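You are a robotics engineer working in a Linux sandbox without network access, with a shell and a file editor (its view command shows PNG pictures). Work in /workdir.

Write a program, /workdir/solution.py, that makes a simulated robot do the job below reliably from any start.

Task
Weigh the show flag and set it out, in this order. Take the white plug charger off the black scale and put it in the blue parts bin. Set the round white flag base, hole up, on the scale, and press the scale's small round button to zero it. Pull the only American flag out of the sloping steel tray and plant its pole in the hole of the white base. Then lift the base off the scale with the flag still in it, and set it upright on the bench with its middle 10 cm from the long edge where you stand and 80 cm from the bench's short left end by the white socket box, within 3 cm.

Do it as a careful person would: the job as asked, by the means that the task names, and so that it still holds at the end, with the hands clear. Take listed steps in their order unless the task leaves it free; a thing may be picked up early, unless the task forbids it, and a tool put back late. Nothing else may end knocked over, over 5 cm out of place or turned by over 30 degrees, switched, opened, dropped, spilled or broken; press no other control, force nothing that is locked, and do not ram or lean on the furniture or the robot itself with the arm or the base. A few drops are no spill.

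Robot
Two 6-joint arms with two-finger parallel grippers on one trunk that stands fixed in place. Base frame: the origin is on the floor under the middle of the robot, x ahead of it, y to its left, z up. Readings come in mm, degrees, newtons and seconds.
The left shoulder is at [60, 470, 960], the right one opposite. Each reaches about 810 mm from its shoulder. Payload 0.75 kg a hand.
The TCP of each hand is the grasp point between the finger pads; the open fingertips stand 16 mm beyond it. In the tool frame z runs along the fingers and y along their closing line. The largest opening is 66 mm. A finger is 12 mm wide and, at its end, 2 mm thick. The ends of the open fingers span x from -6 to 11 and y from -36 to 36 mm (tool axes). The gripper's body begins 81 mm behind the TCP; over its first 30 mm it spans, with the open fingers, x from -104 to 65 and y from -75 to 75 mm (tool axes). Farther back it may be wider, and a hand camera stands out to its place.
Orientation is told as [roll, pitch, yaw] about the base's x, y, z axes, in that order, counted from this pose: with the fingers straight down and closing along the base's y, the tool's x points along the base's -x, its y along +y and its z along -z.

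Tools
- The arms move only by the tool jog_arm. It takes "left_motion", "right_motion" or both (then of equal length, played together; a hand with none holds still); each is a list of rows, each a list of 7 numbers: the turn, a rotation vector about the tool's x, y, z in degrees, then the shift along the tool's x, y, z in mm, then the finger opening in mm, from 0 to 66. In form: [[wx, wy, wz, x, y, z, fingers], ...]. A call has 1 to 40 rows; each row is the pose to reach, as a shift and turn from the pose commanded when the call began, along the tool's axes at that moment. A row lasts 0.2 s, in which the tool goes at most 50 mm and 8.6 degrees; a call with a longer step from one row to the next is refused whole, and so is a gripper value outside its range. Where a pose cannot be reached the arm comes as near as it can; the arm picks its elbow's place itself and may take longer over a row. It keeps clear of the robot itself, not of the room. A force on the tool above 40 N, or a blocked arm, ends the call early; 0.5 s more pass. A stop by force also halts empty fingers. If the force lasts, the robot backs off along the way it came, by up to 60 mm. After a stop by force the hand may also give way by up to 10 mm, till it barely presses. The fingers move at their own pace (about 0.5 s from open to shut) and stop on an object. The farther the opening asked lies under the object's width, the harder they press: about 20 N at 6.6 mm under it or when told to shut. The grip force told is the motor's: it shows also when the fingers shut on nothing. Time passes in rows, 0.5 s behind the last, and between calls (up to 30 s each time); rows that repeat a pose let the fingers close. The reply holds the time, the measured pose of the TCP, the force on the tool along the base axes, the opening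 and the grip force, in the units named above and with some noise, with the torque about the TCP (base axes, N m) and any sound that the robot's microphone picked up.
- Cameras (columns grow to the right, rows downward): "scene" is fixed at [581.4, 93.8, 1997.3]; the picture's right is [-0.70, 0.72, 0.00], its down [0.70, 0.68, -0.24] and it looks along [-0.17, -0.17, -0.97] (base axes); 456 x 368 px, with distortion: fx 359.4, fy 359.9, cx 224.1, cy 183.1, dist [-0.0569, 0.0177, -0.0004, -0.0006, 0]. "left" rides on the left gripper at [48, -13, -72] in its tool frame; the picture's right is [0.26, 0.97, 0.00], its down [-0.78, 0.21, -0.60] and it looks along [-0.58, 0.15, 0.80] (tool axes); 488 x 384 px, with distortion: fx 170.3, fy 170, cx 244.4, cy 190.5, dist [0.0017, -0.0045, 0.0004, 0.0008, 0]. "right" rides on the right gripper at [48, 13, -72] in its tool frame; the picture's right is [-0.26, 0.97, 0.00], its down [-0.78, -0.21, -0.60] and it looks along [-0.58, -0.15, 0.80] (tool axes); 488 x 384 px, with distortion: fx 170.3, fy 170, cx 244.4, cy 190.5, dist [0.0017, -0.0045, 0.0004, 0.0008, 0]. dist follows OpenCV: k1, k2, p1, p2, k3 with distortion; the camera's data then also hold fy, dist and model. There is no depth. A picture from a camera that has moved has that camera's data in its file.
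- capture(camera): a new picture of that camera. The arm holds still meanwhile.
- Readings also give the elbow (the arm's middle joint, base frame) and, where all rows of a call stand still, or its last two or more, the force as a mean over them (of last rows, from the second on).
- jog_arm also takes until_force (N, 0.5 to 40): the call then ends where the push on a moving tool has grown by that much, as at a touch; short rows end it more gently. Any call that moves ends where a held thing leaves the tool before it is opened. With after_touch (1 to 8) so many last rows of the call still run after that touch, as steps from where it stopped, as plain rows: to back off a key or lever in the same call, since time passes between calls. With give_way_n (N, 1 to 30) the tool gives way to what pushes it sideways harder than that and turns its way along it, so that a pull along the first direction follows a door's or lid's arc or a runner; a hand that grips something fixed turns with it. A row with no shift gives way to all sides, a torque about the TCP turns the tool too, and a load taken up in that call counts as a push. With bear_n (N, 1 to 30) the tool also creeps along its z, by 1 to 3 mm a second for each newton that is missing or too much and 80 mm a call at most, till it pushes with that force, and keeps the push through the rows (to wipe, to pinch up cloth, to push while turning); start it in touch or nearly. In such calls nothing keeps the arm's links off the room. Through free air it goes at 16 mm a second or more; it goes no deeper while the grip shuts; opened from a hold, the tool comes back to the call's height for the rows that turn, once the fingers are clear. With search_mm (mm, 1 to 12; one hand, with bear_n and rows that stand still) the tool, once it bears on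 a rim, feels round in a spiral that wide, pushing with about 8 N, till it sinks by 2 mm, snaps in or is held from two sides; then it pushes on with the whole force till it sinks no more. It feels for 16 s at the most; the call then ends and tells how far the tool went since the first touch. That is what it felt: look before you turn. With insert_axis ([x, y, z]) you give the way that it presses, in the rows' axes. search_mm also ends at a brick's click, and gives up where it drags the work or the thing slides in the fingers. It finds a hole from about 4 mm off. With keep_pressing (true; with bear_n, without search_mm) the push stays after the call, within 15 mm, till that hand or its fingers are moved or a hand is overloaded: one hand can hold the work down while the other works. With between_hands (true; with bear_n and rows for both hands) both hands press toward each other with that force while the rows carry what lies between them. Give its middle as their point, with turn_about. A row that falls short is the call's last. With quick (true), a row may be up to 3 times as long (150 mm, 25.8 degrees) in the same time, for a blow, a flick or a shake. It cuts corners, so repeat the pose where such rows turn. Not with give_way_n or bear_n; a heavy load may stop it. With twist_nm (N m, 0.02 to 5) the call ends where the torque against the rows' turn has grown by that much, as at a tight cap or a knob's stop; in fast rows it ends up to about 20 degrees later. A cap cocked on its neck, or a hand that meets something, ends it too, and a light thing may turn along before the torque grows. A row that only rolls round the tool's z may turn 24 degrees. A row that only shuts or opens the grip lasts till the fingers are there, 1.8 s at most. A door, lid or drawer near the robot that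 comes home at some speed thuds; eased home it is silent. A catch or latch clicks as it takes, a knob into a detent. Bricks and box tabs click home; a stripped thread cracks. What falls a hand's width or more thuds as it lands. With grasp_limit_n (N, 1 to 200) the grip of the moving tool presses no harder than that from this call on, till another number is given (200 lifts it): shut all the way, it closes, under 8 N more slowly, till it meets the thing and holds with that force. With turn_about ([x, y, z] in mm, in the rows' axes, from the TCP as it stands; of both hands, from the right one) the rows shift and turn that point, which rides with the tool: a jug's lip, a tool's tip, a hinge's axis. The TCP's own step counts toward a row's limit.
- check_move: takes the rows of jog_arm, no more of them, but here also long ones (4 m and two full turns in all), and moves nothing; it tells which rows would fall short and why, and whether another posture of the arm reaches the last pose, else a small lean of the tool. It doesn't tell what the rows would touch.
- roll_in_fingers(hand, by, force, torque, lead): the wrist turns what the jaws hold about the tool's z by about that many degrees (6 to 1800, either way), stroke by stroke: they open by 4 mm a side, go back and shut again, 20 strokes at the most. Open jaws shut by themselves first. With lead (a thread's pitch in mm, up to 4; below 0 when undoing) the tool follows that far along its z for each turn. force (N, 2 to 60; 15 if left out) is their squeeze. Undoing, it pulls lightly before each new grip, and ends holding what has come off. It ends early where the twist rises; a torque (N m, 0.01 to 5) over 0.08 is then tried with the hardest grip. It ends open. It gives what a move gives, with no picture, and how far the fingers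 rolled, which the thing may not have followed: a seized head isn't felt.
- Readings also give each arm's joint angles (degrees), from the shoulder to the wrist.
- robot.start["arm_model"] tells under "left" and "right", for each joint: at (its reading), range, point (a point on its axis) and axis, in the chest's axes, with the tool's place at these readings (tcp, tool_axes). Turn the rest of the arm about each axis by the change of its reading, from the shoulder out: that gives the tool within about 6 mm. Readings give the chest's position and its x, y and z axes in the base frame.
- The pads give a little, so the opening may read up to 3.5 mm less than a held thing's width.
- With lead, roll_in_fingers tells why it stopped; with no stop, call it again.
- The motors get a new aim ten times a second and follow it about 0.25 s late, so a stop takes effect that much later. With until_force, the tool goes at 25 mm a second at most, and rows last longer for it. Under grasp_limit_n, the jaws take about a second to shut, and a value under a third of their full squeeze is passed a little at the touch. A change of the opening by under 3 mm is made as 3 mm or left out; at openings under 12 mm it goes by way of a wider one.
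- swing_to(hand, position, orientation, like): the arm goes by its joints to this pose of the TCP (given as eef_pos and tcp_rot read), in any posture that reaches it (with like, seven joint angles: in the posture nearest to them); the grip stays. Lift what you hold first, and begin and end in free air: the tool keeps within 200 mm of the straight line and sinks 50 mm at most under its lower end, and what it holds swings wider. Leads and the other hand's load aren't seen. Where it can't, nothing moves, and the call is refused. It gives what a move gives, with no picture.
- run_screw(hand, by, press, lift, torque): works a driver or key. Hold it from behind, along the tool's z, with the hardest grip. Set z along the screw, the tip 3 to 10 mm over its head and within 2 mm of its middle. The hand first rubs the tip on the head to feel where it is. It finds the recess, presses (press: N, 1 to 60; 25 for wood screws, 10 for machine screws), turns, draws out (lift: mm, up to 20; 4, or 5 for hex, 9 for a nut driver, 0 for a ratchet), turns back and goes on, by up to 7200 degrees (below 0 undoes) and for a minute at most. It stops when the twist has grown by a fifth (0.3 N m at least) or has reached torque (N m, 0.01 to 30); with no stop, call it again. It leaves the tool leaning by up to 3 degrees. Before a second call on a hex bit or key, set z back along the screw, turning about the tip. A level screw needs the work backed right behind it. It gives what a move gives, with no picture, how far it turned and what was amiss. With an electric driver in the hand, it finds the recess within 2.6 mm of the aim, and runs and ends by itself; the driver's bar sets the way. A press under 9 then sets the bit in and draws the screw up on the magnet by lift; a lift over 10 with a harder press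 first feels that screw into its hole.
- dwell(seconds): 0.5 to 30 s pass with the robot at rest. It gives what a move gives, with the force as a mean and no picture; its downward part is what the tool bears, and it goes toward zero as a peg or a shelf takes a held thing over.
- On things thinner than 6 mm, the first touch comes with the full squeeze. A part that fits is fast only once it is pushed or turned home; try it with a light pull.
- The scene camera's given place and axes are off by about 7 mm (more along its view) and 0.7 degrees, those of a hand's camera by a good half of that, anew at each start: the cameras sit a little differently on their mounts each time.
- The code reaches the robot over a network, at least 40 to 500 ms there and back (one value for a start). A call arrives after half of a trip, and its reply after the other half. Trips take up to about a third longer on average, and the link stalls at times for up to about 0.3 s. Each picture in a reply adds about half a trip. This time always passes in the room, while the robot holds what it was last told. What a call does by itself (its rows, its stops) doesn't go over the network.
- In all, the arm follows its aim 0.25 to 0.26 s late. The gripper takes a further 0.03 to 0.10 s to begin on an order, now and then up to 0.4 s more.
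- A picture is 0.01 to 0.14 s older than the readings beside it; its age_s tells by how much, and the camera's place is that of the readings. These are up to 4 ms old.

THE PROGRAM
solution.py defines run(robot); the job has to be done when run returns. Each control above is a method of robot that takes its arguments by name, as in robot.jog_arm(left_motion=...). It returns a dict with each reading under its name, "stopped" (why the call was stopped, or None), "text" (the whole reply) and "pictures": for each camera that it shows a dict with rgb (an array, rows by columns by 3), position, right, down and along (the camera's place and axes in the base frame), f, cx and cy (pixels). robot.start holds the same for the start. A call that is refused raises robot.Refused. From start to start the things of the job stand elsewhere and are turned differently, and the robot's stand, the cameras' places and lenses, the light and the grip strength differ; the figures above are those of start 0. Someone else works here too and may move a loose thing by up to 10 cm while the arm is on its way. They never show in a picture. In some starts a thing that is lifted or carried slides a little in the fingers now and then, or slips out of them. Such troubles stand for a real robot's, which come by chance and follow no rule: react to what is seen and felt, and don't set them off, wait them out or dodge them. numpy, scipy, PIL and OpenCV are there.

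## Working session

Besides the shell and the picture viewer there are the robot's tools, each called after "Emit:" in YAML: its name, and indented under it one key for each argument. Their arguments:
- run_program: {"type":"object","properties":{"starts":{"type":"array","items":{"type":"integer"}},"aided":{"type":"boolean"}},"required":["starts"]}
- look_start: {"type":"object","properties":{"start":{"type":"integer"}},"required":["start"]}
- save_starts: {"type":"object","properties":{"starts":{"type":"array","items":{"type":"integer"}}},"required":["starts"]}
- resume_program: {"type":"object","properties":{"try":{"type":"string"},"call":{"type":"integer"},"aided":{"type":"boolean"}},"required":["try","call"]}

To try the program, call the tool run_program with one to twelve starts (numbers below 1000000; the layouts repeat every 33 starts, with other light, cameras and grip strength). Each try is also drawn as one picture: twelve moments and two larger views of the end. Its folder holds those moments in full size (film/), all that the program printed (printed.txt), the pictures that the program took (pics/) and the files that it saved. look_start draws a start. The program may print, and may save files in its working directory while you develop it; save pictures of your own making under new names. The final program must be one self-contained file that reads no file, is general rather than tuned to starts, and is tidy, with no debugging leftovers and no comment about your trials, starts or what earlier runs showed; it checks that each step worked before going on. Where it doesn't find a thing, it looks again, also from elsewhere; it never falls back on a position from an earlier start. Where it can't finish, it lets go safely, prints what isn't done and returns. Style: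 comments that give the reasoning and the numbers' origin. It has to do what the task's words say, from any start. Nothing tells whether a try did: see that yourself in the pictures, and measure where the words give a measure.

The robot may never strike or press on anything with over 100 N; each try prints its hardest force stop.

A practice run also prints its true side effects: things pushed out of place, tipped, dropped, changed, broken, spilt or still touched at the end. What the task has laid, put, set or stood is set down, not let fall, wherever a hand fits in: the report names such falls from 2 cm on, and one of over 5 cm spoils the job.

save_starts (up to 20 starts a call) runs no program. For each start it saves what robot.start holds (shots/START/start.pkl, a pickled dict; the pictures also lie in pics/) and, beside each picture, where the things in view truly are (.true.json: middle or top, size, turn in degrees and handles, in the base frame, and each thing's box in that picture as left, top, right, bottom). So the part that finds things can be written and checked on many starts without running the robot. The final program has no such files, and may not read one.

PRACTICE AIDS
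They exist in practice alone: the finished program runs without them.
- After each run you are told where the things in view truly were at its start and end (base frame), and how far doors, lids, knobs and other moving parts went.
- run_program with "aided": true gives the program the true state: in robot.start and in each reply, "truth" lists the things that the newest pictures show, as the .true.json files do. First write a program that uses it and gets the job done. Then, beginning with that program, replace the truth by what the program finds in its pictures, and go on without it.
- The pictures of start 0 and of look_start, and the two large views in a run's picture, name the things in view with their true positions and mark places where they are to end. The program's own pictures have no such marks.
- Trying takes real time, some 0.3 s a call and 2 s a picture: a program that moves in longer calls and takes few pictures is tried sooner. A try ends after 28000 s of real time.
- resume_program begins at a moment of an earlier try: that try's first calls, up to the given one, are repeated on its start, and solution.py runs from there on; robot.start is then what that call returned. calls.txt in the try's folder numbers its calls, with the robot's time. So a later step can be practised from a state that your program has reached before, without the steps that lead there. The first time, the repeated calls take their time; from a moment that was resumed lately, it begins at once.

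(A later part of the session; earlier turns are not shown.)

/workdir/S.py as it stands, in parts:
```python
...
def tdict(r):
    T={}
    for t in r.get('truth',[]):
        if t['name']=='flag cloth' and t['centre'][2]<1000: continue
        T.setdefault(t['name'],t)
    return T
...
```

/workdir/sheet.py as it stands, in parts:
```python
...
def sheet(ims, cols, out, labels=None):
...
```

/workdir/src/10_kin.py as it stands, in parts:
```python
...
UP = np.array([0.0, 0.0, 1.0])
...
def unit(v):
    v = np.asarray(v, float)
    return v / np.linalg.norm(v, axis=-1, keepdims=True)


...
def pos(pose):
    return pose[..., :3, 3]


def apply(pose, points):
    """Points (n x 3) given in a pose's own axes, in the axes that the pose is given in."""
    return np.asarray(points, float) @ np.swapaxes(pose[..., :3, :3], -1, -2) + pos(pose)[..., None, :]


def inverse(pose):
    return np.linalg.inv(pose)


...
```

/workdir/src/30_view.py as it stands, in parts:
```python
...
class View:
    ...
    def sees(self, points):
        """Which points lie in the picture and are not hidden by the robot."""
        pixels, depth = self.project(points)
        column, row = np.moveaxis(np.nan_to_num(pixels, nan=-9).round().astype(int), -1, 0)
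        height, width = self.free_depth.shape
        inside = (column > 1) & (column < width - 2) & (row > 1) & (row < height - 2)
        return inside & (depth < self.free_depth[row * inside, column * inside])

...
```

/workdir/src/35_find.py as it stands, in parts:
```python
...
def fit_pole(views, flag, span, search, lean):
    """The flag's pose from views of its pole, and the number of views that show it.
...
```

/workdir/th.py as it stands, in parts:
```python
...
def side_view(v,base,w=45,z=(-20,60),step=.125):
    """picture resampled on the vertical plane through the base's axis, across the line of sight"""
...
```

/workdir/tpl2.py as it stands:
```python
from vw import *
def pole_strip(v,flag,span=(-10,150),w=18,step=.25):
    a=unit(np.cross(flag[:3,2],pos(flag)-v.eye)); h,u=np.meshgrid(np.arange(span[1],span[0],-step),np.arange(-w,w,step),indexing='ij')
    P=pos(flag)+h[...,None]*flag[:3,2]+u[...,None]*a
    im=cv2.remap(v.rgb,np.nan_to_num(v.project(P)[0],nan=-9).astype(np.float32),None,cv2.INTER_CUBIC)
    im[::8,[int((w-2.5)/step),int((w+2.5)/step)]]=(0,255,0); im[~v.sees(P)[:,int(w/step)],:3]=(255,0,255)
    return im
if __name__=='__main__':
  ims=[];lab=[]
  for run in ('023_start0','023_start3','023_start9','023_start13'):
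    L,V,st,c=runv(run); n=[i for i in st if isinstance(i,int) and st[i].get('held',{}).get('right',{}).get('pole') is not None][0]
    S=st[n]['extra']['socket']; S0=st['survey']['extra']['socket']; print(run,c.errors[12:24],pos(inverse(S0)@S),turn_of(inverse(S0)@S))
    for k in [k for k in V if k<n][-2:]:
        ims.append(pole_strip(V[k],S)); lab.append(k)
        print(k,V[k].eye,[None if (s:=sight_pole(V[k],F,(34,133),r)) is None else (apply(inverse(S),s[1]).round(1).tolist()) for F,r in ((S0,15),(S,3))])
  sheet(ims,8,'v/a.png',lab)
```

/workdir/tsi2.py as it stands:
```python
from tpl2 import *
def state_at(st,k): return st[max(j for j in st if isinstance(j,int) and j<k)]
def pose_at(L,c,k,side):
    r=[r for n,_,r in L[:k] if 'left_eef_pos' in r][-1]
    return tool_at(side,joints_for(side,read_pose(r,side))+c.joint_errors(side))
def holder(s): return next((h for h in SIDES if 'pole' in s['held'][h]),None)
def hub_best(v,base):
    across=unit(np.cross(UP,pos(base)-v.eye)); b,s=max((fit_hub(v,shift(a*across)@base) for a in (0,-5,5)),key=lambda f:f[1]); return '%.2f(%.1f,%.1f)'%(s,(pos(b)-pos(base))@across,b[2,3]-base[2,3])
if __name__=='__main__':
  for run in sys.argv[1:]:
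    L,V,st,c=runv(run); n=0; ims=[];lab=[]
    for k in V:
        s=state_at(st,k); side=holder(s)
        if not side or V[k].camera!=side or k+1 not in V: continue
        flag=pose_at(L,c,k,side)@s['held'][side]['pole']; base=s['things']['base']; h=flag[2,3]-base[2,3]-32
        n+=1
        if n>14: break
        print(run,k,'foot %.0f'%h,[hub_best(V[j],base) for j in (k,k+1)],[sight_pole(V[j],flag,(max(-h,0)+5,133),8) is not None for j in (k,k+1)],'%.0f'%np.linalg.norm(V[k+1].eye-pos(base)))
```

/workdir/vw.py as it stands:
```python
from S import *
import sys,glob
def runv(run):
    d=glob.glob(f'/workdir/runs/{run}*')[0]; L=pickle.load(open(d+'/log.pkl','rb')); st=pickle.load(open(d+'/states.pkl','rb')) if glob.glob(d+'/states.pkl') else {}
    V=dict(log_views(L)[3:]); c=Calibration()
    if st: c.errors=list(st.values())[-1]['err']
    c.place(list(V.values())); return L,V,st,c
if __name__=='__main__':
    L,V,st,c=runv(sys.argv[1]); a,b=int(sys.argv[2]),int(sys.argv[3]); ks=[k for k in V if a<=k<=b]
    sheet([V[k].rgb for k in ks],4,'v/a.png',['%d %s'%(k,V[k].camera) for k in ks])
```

```bash
cd /workdir && export OMP_NUM_THREADS=1 && cat > tdeep2.py <<'E'
from th import *
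from tsi2 import state_at,pose_at,holder,hub_best
ims=[];lab=[]
for run in sys.argv[1:]:
    L,V,st,c=runv(run)
    for k in V:
        if k-1 not in st: continue
        s=st[k-1]; side=holder(s)
        if not side or V[k].camera!=side or k+1 not in V or 'base' not in s['things']: continue
        flag=pose_at(L,c,k,side)@s['held'][side]['pole']; base=s['things']['base']; h=flag[2,3]-base[2,3]-32
        if h>-10: continue
        T=tdict(L[k+1][2])
        print(run,k,'h %.0f'%h,T['small american flag']['centre'],T['small american flag']['tilt'],T['flag desk stand']['centre'])
        for j in (k,k+1):
            f,n=fit_pole([V[j]],flag,(30,133),8,3); print('    ',n,apply(inverse(flag),apply(f,[25*UP,60*UP]))[:,:2].ravel(),V[j].sees(apply(flag,np.arange(30,133,2.)[:,None]*UP)).sum())
            im,px=side_view(V[j],base,38,(-15,110),.3); a=unit(np.cross(UP,pos(base)-V[j].eye))
            for sg in (-1,1):
                for p in px(apply(f,np.arange(0,140,6)[:,None]*UP)+sg*2.5*a): cv2.circle(im,p.round().astype(int).tolist(),1,(0,255,0),-1)
            ims.append(im); lab.append(j)
sheet(ims[:10],5,'v/a.png',lab[:10])
E
python tdeep2.py 027_start26 027_start23
```

```text
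027_start26 384 h -24 [559.0, 197.0, 955.0] 2 [562.0, 201.0, 824.0]
     1 [  3.12 -12.47   2.01  -8.05] 10
     1 [-0.12 -0.03  0.04  0.01] 35
027_start26 403 h -24 [558.0, 199.0, 955.0] 3 [561.0, 203.0, 824.0]
     1 [  3.2  -12.58   2.11  -8.29] 10
     1 [-0.11 -0.03 -0.02 -0.01] 35
027_start26 428 h -23 [557.0, 198.0, 956.0] 3 [560.0, 203.0, 824.0]
     0 [0. 0. 0. 0.] 11
     1 [-0.04 -0.01  0.13  0.03] 35
027_start23 178 h -24 [546.0, -98.0, 955.0] 2 [549.0, -99.0, 824.0]
     1 [-4.13  3.53 -3.02  2.61] 8
     1 [ 0.96  1.7  -0.16 -0.28] 23
027_start23 193 h -24 [546.0, -100.0, 955.0] 1 [548.0, -99.0, 824.0]
     1 [-0.28  0.24 -0.21  0.18] 7
     1 [0.96 1.64 0.22 0.38] 23
```

View /workdir/v/a.png

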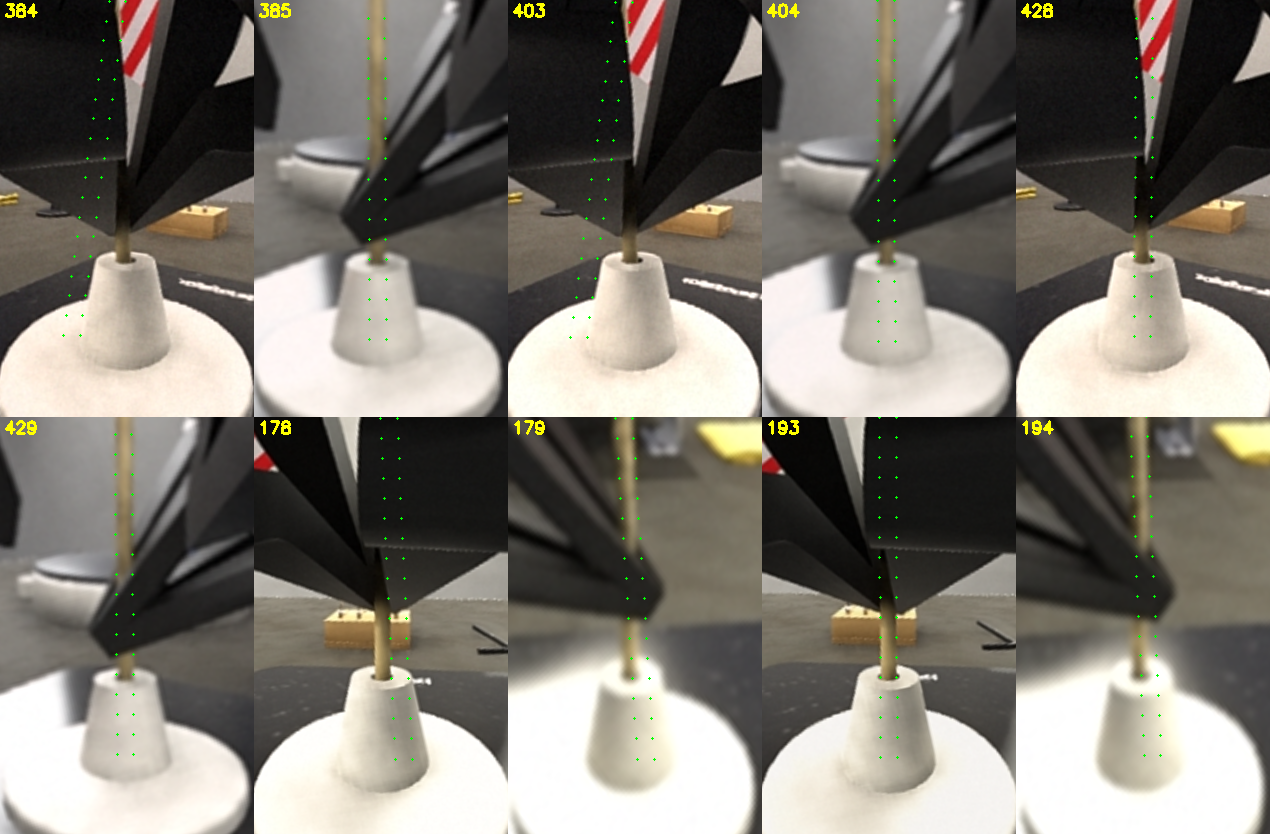

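```bash
cd /workdir && wc -l src/*.py && cat build.py && cat src/85_flag.py
```

```text
   158 src/10_kin.py
   265 src/20_world.py
   152 src/30_view.py
   303 src/35_find.py
   155 src/40_calib.py
   185 src/50_arm.py
   256 src/70_cell.py
   178 src/80_move.py
   280 src/85_flag.py
   199 src/90_job.py
  2131 total
import glob, sys, re
src=''.join(open(f).read() for f in sorted(glob.glob('/workdir/src/[0-9]*.py')))
if not sys.argv[1:]: src=''.join(l for l in src.splitlines(True) if not l.rstrip().endswith('# DEV'))
for extra in sys.argv[1:]:
    src+='\n\n'+open(f'/workdir/dev/{extra}.py').read()
open('/workdir/solution.py','w').write(src.rstrip()+'\n')
# ---------------------------------------------------------------------------------------------
# Handling the flag
# ---------------------------------------------------------------------------------------------

FLAG = ("pole", "cloth")
POLE_OPENING = 30.0
# Grips are measured from the pole's foot. The low one just clears the tray. Two hands need 38 mm
# between them, and the lower one 42 for the hub.
LOW_GRIP, HIGH_GRIP, GRIP_SPACING = 55.0, 80.0, 38.0
POISE = 13.0        # with the foot this high over the hub, the holder's camera has both in its picture


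def pole_grips(height):
    """Tool poses all round a pole. At this lean the hand clears the pole above, and its camera sees the foot."""
    return HEADINGS @ backed(raised(aim(0, 55), height), 5)


def likeliest_hole(misses):
    """Where the hole most likely lies, from its seen place, once the foot has met the rim at some spots.

    Light from one side shifts the pole's image, so sightings are off by some 0.8 mm, each the same way.
    """
    spots = level_grid((-2, 2.1), (-2, 2.1), 0, 0.25).reshape(-1, 3)
    odds = np.exp(-(spots ** 2).sum(1) / (2 * 0.8 ** 2))
    for miss in misses:
        odds *= 1 - 0.5 * np.exp(-((spots - miss)[:, :2] ** 2).sum(1))
    return spots[np.argmax(odds)]


class FlagBearer(Mover):
    """Takes the flag by its bare pole, passes it from hand to hand and puts it into the base."""

    def __init__(self, robot):
        super().__init__(robot)
        self.socket = None      # the flag's pose in the tray, until it has been drawn out

    @property
    def flag(self):
        side = self.holder("pole")
        return self.arms[side].pose @ self.held[side]["pole"] if side else self.things["pole"]

    def note_flag(self, flag, side=None):
        """Notes the flag's pose: in that hand, or else standing free."""
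        self.held = {hand: {} if "pole" in held else held for hand, held in self.held.items()}
        self.things = {name: pose for name, pose in self.things.items() if name not in FLAG}
        self.things.update(dict.fromkeys(FLAG, flag))
        if side:
            self.attach(side, FLAG)

    def recover(self):
        """Before anything else a held pole is drawn out of the base; one that has slipped early is in its socket."""
        side = self.holder("pole")
        if side and self.socket is not None and self.arms[side].width < EMPTY:
            self.note_flag(self.socket)
        elif side and "base" in self.things and np.linalg.norm(self.foot[:2]) < 15 and self.foot[2] < 5:
            self.arms[side].glide(raised(self.arms[side].pose, POISE - self.foot[2]))
        super().recover()

    def grip_height(self, side):
        return pos(inverse(self.held[side]["pole"]))[2] - 5 * np.cos(np.radians(55))

    def planting_strain(self, side, tools):
        """The strain of planting and drawing back, for tool poses with the pole's foot at the base's underside."""
        space = self.space(side, ("base", *FLAG), POLE_OPENING, True)
        tools = raised(tools, HUB_HEIGHT - HOLE_DEPTH)
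        return np.maximum(space.line_strain(tools, 60 * UP), space.approach_strain(tools, HOVER))

    def grip_pole(self, side, tool, sideways, span, search):
        """Closes a hand on the pole, aiming by its own view and by one from the side."""
        arm, grip = self.arms[side], inverse(self.flag) @ tool
        arm.fingers(POLE_OPENING)
        self.travel(side, backed(tool, HOVER))
        flag, count = fit_pole([sideways, self.view(side)], self.flag, span, search, 2)
        if count < 2 or self.socket is not None and np.linalg.norm(turn_of(inverse(self.flag) @ flag)) > 3.5:
            raise Setback("the flag's pole is not to be seen")
        arm.settle(backed(flag @ grip, 25), 1.5)
        arm.settle(flag @ grip, 1.5)
        arm.fingers(0)
        if not EMPTY < arm.width < 2 * POLE_WIDTH:
            raise Setback(f"the fingers shut to {arm.width:.0f} mm, not on the pole")
        return flag

    def grip_in_socket(self):
        """Only the right hand reaches the tray. It grips high if it will have to pass the flag on."""
        self.note_flag(self.socket)
        direct = np.isfinite(self.planting_strain("right", self.things["base"] @ pole_grips(LOW_GRIP))).any()
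        tools = self.flag @ pole_grips(LOW_GRIP if direct else HIGH_GRIP)
        costs = self.space("right", ("pole",), POLE_OPENING, True).approach_strain(tools, HOVER)
        tool, span = tools[np.argmin(self.varied(costs))], (SOCKET_DEPTH + 6, CLOTH_START - 25)
        self.park("left")
        eyes = [pos(backed(tool, 99))] * 2
        for _ in range(3):
            sideways = self.look_at(["right"], pos(self.flag @ shift(70 * UP)), 70, (52, 64, 76), 20, eyes)
            if sight_pole(sideways, self.flag, span, 12):
                break
            eyes.append(sideways.eye)
        self.note_flag(self.grip_pole("right", tool, sideways, span, 12), "right")
        self.socket = self.flag

    def draw_out(self):
        """Pulls the pole from its socket in short steps, and sways a little where it sticks.

        It sits loosely but jams under a side load; a long pull would then strip the fingers up the pole.
        """
        arm, axis = self.arms["right"], self.socket[:3, 2]
        start = self.socket @ inverse(self.held["right"]["pole"])
        arm.rest()
        stalls = 0
        while (risen := (pos(arm.pose) - pos(start)) @ axis) < SOCKET_DEPTH + 3:
            if stalls > 5:
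                arm.glide(start)
                self.detach("right")
                raise Setback("the flag sticks in its socket")
            sway = 1.5 * (-1) ** stalls * (stalls > 0)
            arm.glide(shift((risen + 8 + 3 * stalls) * axis) @ start @ shift([0, sway, 0]))
            stalls = stalls + 1 if (pos(arm.pose) - pos(start)) @ axis < risen + 3 else 0
            print(' pull %.0f' % risen + '!' * stalls, end='')  # DEV
        for height in (30, 45):
            arm.glide(shift((SOCKET_DEPTH + height) * axis) @ start)
            if self.sight_foot("right"):
                self.socket = None
                return
        arm.glide(start)
        self.detach("right")
        raise Setback("the flag has not come out of its socket")

    def sight_foot(self, side):
        """Tells whether a hand's camera shows the foot of the pole it holds, and notes any slip."""
        view = self.view(side)
        flag, count = fit_pole([view], self.flag, (6, CLOTH_START - 15), 4, 2)
        height = foot_height(view, flag)
        print('   foot %d %.1f' % (count, height), end='')  # DEV
        if not (count and height > -22):
            return False
        self.note_flag(flag @ shift(height * UP), side)
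        return True

    def hand_over(self, giver):
        """Passes the flag to the other hand, upright above the middle of the bench."""
        taker, height = OTHER[giver], self.grip_height(giver)
        grips = pole_grips(height - GRIP_SPACING if height > HIGH_GRIP - 8 else height + GRIP_SPACING)
        x, y = combos([420, 480, 540], [-100, 0, 100])
        flags = (shift(np.c_[x, y, 0 * x + BENCH_TOP + 100])[:, None] @ HEADINGS[::3]).reshape(-1, 4, 4)
        holds = flags @ inverse(self.held[giver]["pole"])
        giving = self.space(giver, (), POLE_OPENING, True).approach_strain(holds, HOVER)
        space, options = self.space(taker, (), POLE_OPENING, True), []
        for k in np.flatnonzero(giving < 1):
            space.balls = arm_balls(giver, joints_for(giver, holds[k]), POLE_WIDTH, self.load(giver, ("cloth",)))
            options.append((giving[k] + space.approach_strain(flags[k] @ grips[::2], HOVER).min(), k))
        cost, best = min(options, default=(np.inf, 0))
        if not np.isfinite(cost):
            raise Setback("the hands find no place to meet")
        self.park(taker)
        self.carry(giver, holds[best])
        tools = self.flag @ grips
        tool = tools[np.argmin(self.space(taker, gap=POLE_OPENING).approach_strain(tools, HOVER))]
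        self.arms[giver].rest()
        self.note_flag(self.grip_pole(taker, tool, self.view(giver), (4, height - 15), 8), taker)
        self.arms[giver].fingers(POLE_OPENING)
        self.arms[giver].glide(backed(self.arms[giver].pose, HOVER))
        self.park(giver)

    @property
    def mouth(self):
        return pos(self.things["base"]) + HUB_HEIGHT * UP

    @property
    def foot(self):
        """The place of the pole's foot, from the middle of the hole's mouth."""
        return pos(self.flag) - self.mouth

    def foot_at(self, side, place):
        """The tool pose that holds the pole upright with its foot at such a place."""
        upright = swivel(np.degrees(np.cross(self.flag[:3, 2], UP)))
        return shift(self.mouth + place) @ upright @ shift(-pos(self.flag)) @ self.arms[side].pose

    def sight_in(self, side):
        """Refits the hub and the pole above it in the same two views, so that the cameras' errors cancel."""
        views, base = [self.view(side), self.view(OTHER[side])], self.things["base"]
        for _ in range(2):
            rays = [sight_hub(view, base) for view in views]
            if any(ray is None for ray in rays):
                return False
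            # Each view tells only where the hub lies across its line of sight.
            across = np.cross(UP, rays)
            base = shift(np.linalg.solve([*across, UP], [*(across * [v.eye for v in views]).sum(1), base[2, 3]]))
        flag, count = fit_pole(views, self.flag, (5, CLOTH_START - 15), 8, 3)
        if count < 2:
            return False
        # The holder's view is the nearer one. It shows the foot as much too high as it shows the hub.
        too_high = (views[0].eye + rays[0] - self.mouth)[2]
        rise = np.nan_to_num(foot_height(views[0], flag) - too_high)
        print('\n   sight base', (pos(base) - pos(self.things["base"]))[:2], 'foot', (pos(flag) - pos(self.flag))[:2], 'rise %.1f hi %.1f' % (rise, too_high), 'dist %.0f' % np.linalg.norm(rays[1]), 'cross %.0f' % wrap(bearing(rays[0]) - bearing(rays[1])), end='')  # DEV
        self.things["base"] = base
        self.note_flag(flag @ shift(rise * UP), side)
        return True

    def lower_foot(self, side, aside, depth, step):
        """Lowers the foot in steps, aiming anew at each, till it is that deep or stalls; tells the places passed.

        With short steps the soft arm bears lightly on the rim. Under a firm push, as for search_mm,
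        the pole swings round in the fingers and shoves the base away.
        """
        track = [self.foot]
        while track[-1][2] > -depth and (len(track) < 3 or track[-2][2] - track[-1][2] > 1):
            self.arms[side].glide(self.foot_at(side, aside + (track[-1][2] - step) * UP))
            track.append(self.foot)
        print('  %.1f %.1f/%.1f>%.1f' % (*track[-min(len(track), 2)], track[-1][2]), end='')  # DEV
        return track

    def push_home(self, side, aside):
        """Lowers the pole to the hole's bottom, and sees that it stands in the hub and not beside it."""
        for step in (5, 5, 8, 12):
            if self.foot[2] > 3 - HOLE_DEPTH:
                self.lower_foot(side, aside, HOLE_DEPTH - 3, step)
                self.arms[side].rest()
        # The holder's own fingers now hide much from it, so each view counts for what it shows.
        views = [self.view(side), self.view(OTHER[side])]
        flag, _ = fit_pole(views, self.flag, (HOLE_DEPTH + 5, CLOTH_START - 15), 8, 3)
        hubs = [view.eye + ray for view in views if (ray := sight_hub(view, self.things["base"])) is not None]
        print('\n   deep', _, [apply(inverse(flag), [hub])[0] for hub in hubs])  # DEV
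        return (self.foot[2] < -HOLE_DEPTH / 2 and len(hubs) > 0
                and np.linalg.norm(apply(inverse(flag), hubs)[:, :2], axis=1).max() < 6)    # beside it, 12

    def poise_pole(self, side):
        """Holds the foot over the hole, from a side that leaves the other hand a look across the holder's."""
        arm, base = self.arms[side], self.things["base"]
        tools = base @ HEADINGS @ inverse(self.held[side]["pole"])
        alike = unit(tools[:, :2, 2]) @ unit((pos(base) - SHOULDER[OTHER[side]])[:2])
        costs = (self.planting_strain(side, tools) + alike ** 2
                 + np.linalg.norm(turn_of(inverse(arm.pose) @ tools), axis=1) / 300)
        self.park(OTHER[side])
        self.carry(side, raised(tools[np.argmin(self.varied(costs))], HUB_HEIGHT + 40))
        self.sight_foot(side)
        arm.settle(self.foot_at(side, POISE * UP), 2)
        arm.rest()

    def insert_pole(self, side):
        """Plants the held flag while the other hand watches from the side.

        The hole leaves about 1 mm of play and each move scatters by as much, so it takes a few tries.
        """
        arm = self.arms[side]
        self.poise_pole(side)
        seated = self.foot_at(side, -HOLE_DEPTH * UP)
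        way = arm_balls(side, joints_for(side, np.array([seated, backed(seated, HOVER)])), POLE_OPENING)
        eyes = [self.eye(side)] * 3
        for _ in range(3):
            self.go_look([OTHER[side]], self.mouth + POISE * UP, 70, (52, 64, 76), 20, eyes, way.reshape(-1, 4))
            self.arms[OTHER[side]].rest()
            misses = []
            while len(misses) < 9 and self.sight_in(side):
                aside = likeliest_hole(misses)
                track = self.lower_foot(side, aside, 5, 3.5)
                if self.foot[2] < -5 and self.push_home(side, aside):
                    return
                misses.append(np.mean(track[-3:][:2], 0))
                arm.glide(self.foot_at(side, POISE * UP))
                arm.rest()
            eyes.append(self.eye(OTHER[side]))
            self.look_for("base")
            if np.linalg.norm(self.foot[:2]) > 10:
                raise Setback("the base has been moved")
        raise Setback("the pole does not go into the hole")

    def confirm_flag(self, side):
        """Makes sure that the flag stands in the base, with more looks if the hand's own does not show it."""
        views = [self.view(side)]
        while True:
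            if not self.refit("base", views):
                self.look_for("base")
            self.note_flag(raised(shift(pos(self.things["base"])), HUB_HEIGHT - HOLE_DEPTH)
                           @ turn("z", bearing(self.flag[:3, 0])))
            if sight_pole(views[-1], self.flag, (HOLE_DEPTH + 4, 90), 7):
                return
            if len(views) == 4:
                raise Setback("the flag does not stand in the base")
            views.append(self.look_at(SIDES, pos(self.flag) + 45 * UP, 110, (45, 60), 40, [v.eye for v in views]))
```

```bash
cd /workdir && cat src/90_job.py
```

```text
# ---------------------------------------------------------------------------------------------
# The job
# ---------------------------------------------------------------------------------------------

class Job(FlagBearer):
    """The steps of the task. Each can be begun again after a setback, and ends with a check."""

    def __init__(self, robot):
        super().__init__(robot)
        self.views = []

    def survey(self):
        """Finds the bench and the things on it, and calibrates the arms on the way."""
        if self.bench is None:
            self.bench = find_bench([self.view("scene")], 25)
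        if self.bench is None:
            self.bench = find_bench([self.view(camera) for camera in ("scene", *SIDES)], 40)
        if self.bench is None:
            raise Setback("the bench is not to be seen")
        self.things = {}
        for side in ("right", "left"):
            self.park(OTHER[side])
            for pose in self.survey_poses(side, 10):
                self.travel(side, pose, 50)
                self.views.append(self.view(side))
        # The goal is measured from the bench's left end, which shows well only from high above.
        corner = [self.look_at(["left"], pos(self.bench @ shift([x, 0, 0])), 330, (0, 10, 20, 30), 400) for x in (60, 330)]
        self.park("left")
        self.views.append(self.view("scene"))
        if self.link.calibration.solve(self.views, self.bench) > 1.5:
            raise Setback("the pictures do not agree with each other")
        self.link.calibration.place(corner)
        bench = trim_bench(self.views + corner, self.bench)
        if bench is None:
            raise Setback("the bench's edges are not to be seen")
        self.bench = bench
        middle = pos(self.bench @ shift([220, -640, 0]))
        for name in APPEARANCES:
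            if not self.search(name, self.views[-21:], middle, [220, 360]):
                self.things = {}
                raise Setback(f"the {name} is not to be seen")
        self.socket = self.bench @ TRAY @ shift(-SOCKET_DEPTH * UP) @ turn("z", -151)
        self.note_flag(self.socket)

    def bin_places(self):
        x, yaw, tip = combos([-22, -10, 0, 10, 22], np.arange(0, 360, 15), [-20, 0, 20])
        poses = self.things["bin"] @ shift(np.c_[x, 0 * x, 20 + 0.4 * abs(tip)]) @ turn("z", yaw) @ turn("y", tip)
        return Destination(poses, abs(tip) / 20, 65)

    def charger_in_bin(self):
        place = self.things["bin"]
        view = self.look_at(SIDES, pos(place), 130, (0, 15))
        self.refit("bin", [view])
        area = white_area(view, apply(place, level_grid((-62, 62), (-42, 42), 25, 1)))
        print('white', area)  # DEV
        return area > 700       # its narrow side is 42 x 24 mm

    def charger_to_bin(self):
        self.watch()
        self.bring(charger_handling(), self.bin_places(), "bin")
        if not self.charger_in_bin():
            self.lost.add("charger")
            raise Setback("the charger is not in the bin")
        del self.things["charger"]

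    def pan_places(self):
        x, y = combos([-22, 0], [-22, 0, 22])
        spots = self.things["scale"] @ shift(PAN + np.c_[x, y, 0 * x])
        planting = [self.planting_strain(side, spots[:, None] @ pole_grips(LOW_GRIP)).min(1) + extra
                    for side, extra in (("right", 0), ("left", 4))]     # the left hand needs a handover
        costs = np.minimum(np.min(planting, 0), 20) + np.hypot(x, y) / 60
        return Destination((spots[:, None] @ HEADINGS).reshape(-1, 4, 4), np.repeat(costs, len(HEADINGS)), 30)

    def base_to_scale(self):
        self.watch()
        side = self.bring(base_handling(False), self.pan_places(), "scale")
        if not self.refit("base", [self.view(side)]):
            self.look_for("base")
        if np.abs(apply(inverse(self.things["scale"]), [pos(self.things["base"])])[0] - PAN).max() > 45:
            raise Setback("the base does not stand on the scale's pan")

    def shows_zero(self, side):
        """Whether the scale's display reads zero; glare may hide it, so it looks from several directions."""
        views = [self.view(side)]
        while True:
            self.refit("scale", views[-1:])
            print('zero', zero_likeness(views[-1], self.things["scale"]))  # DEV
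            if zero_likeness(views[-1], self.things["scale"]) > 0.7:        # other numbers score under 0.5
                return True
            if len(views) == 4:
                return False
            views.append(self.look_at([side], pos(self.things["scale"] @ shift(DISPLAY)), 80, size=30,
                                      unlike=[view.eye for view in views[1:]]))

    def zero_scale(self):
        """Presses the button with shut fingers, as upright as the reach allows, and harder till it works."""
        self.watch()
        azimuth, tilt, roll = combos(np.arange(0, 360, 15), [0, 15, 30, 45], [0, 90, 180, 270])
        tips = np.c_[1.5 + 5 * np.cos(np.radians(roll)) * (tilt > 0), 0 * tilt, 16 + 0 * tilt]      # the lowest corner
        tools = self.things["scale"] @ shift(BUTTON + 4 * UP) @ aim(azimuth, tilt, roll) @ shift(-tips)
        costs = np.array([self.space(side, gap=0, planning=True).line_strain(tools, 45 * UP) + tilt / 15 for side in SIDES])
        if not np.isfinite(costs).any():
            raise Setback("no hand can reach the scale's button")
        side, best = cheapest(self.varied(costs))
        side, tool = SIDES[side], tools[best]
        arm = self.arms[side]
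        self.park(OTHER[side])
        clicks = self.link.clicks
        for force in (8, 16, 28):
            arm.fingers(0)
            self.travel(side, raised(tool, 45))
            tool = self.make_sure(side, "scale") @ tool
            arm.settle(tool, 1.5)
            arm.press(force, 60)
            arm.fingers(WIDE)
            self.link.call("dwell", seconds=2)      # the display is slow
            if self.shows_zero(side):
                return
        if self.link.clicks == clicks:
            raise Setback("the scale does not go to zero")
        print("The scale's button clicked, but its display could not be read.")

    def plant_flag(self):
        self.watch()
        if self.socket is not None:
            if not self.holder("pole"):
                self.grip_in_socket()
            self.draw_out()
        side = self.holder("pole")
        if side:
            tools = self.things["base"] @ HEADINGS @ inverse(self.held[side]["pole"])
            if not np.isfinite(self.planting_strain(side, tools)).any():
                self.hand_over(side)
                side = OTHER[side]
            self.insert_pole(side)
            arm = self.arms[side]
            arm.fingers(POLE_OPENING)
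            self.detach(side)
            arm.glide(backed(arm.pose, HOVER))
        self.link.call("dwell", seconds=4)      # the scale weighs the flag with no hand on it
        self.confirm_flag(OTHER[side or "left"])

    def goal_places(self):
        """The goal and spots round it, for when something is in the way; with any heading that leaves the cloth free."""
        x, y = combos([-12, 0, 12], [-12, 0, 12])
        poses = (self.bench @ shift(GOAL + np.c_[x, y, 0 * x]))[:, None] @ HEADINGS
        costs = 3 * self.crowding(poses, ("base", *FLAG)) + np.hypot(x, y)[:, None] / 6
        return Destination(poses.reshape(-1, 4, 4), costs.ravel(), 30)

    def set_out(self):
        self.watch()
        goal = pos(self.bench @ shift(GOAL))
        if self.holder("base") or np.linalg.norm(pos(self.things["base"]) - goal) > 20:
            self.confirm_flag(self.bring(base_handling(True), self.goal_places()))
        print('goal miss', pos(self.things["base"]) - goal)  # DEV
        if np.linalg.norm(pos(self.things["base"]) - goal) > 20:     # the task allows 30; the rest is for errors
            raise Setback("the base does not stand at its goal")

    def clear_hands(self):
        """Sets down on a free spot whatever a step that failed has left in a hand, and parks the arms."""
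        for side in SIDES:
            if held := self.held[side]:
                poses = (shift(self.free_spots(held))[:, None] @ HEADINGS[::3]).reshape(-1, 4, 4)
                way = charger_handling() if "charger" in held else base_handling("pole" in held)
                if way.names[0] not in held:        # a flag by itself is laid flat
                    way = replace(way, names=FLAG, width=POLE_WIDTH, release=POLE_OPENING, round=False)
                    poses = raised(poses, 22) @ aim(0, -25) @ held["pole"]
                self.set_down(side, way, Destination(poses, 3 * self.crowding(poses, way.names), 30))
        if self.bench is not None:
            for side in SIDES:
                self.park(side)

    def persist(self, step, tries=6):
        """Does a step, beginning it again after each setback; tells whether it was done in the end."""
        for self.setbacks in range(tries):
            try:
                if self.setbacks:
                    self.recover()
                step()
                return True
            except (Setback, ValueError) as setback:        # the latter from a fit with too little to go by
                print(f"Setback: {setback}.")
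        return False


def run(robot):
    job = Job(robot)
    steps = [(job.survey, "finding the things"),
             (job.charger_to_bin, "putting the charger into the bin"),
             (job.base_to_scale, "setting the base on the scale"),
             (job.zero_scale, "zeroing the scale"),
             (job.plant_flag, "planting the flag in the base"),
             (job.set_out, "setting the base with the flag at its place on the bench")]
    while steps and job.persist(steps[0][0]):
        _mark(job, steps[0][0].__name__)  # DEV
        steps.pop(0)
    if not job.persist(job.clear_hands):
        steps.append((job.clear_hands, "letting go and taking the hands clear"))
    print("Not done: " + "; ".join(words for _, words in steps) + "." if steps else "The job is done.")
```

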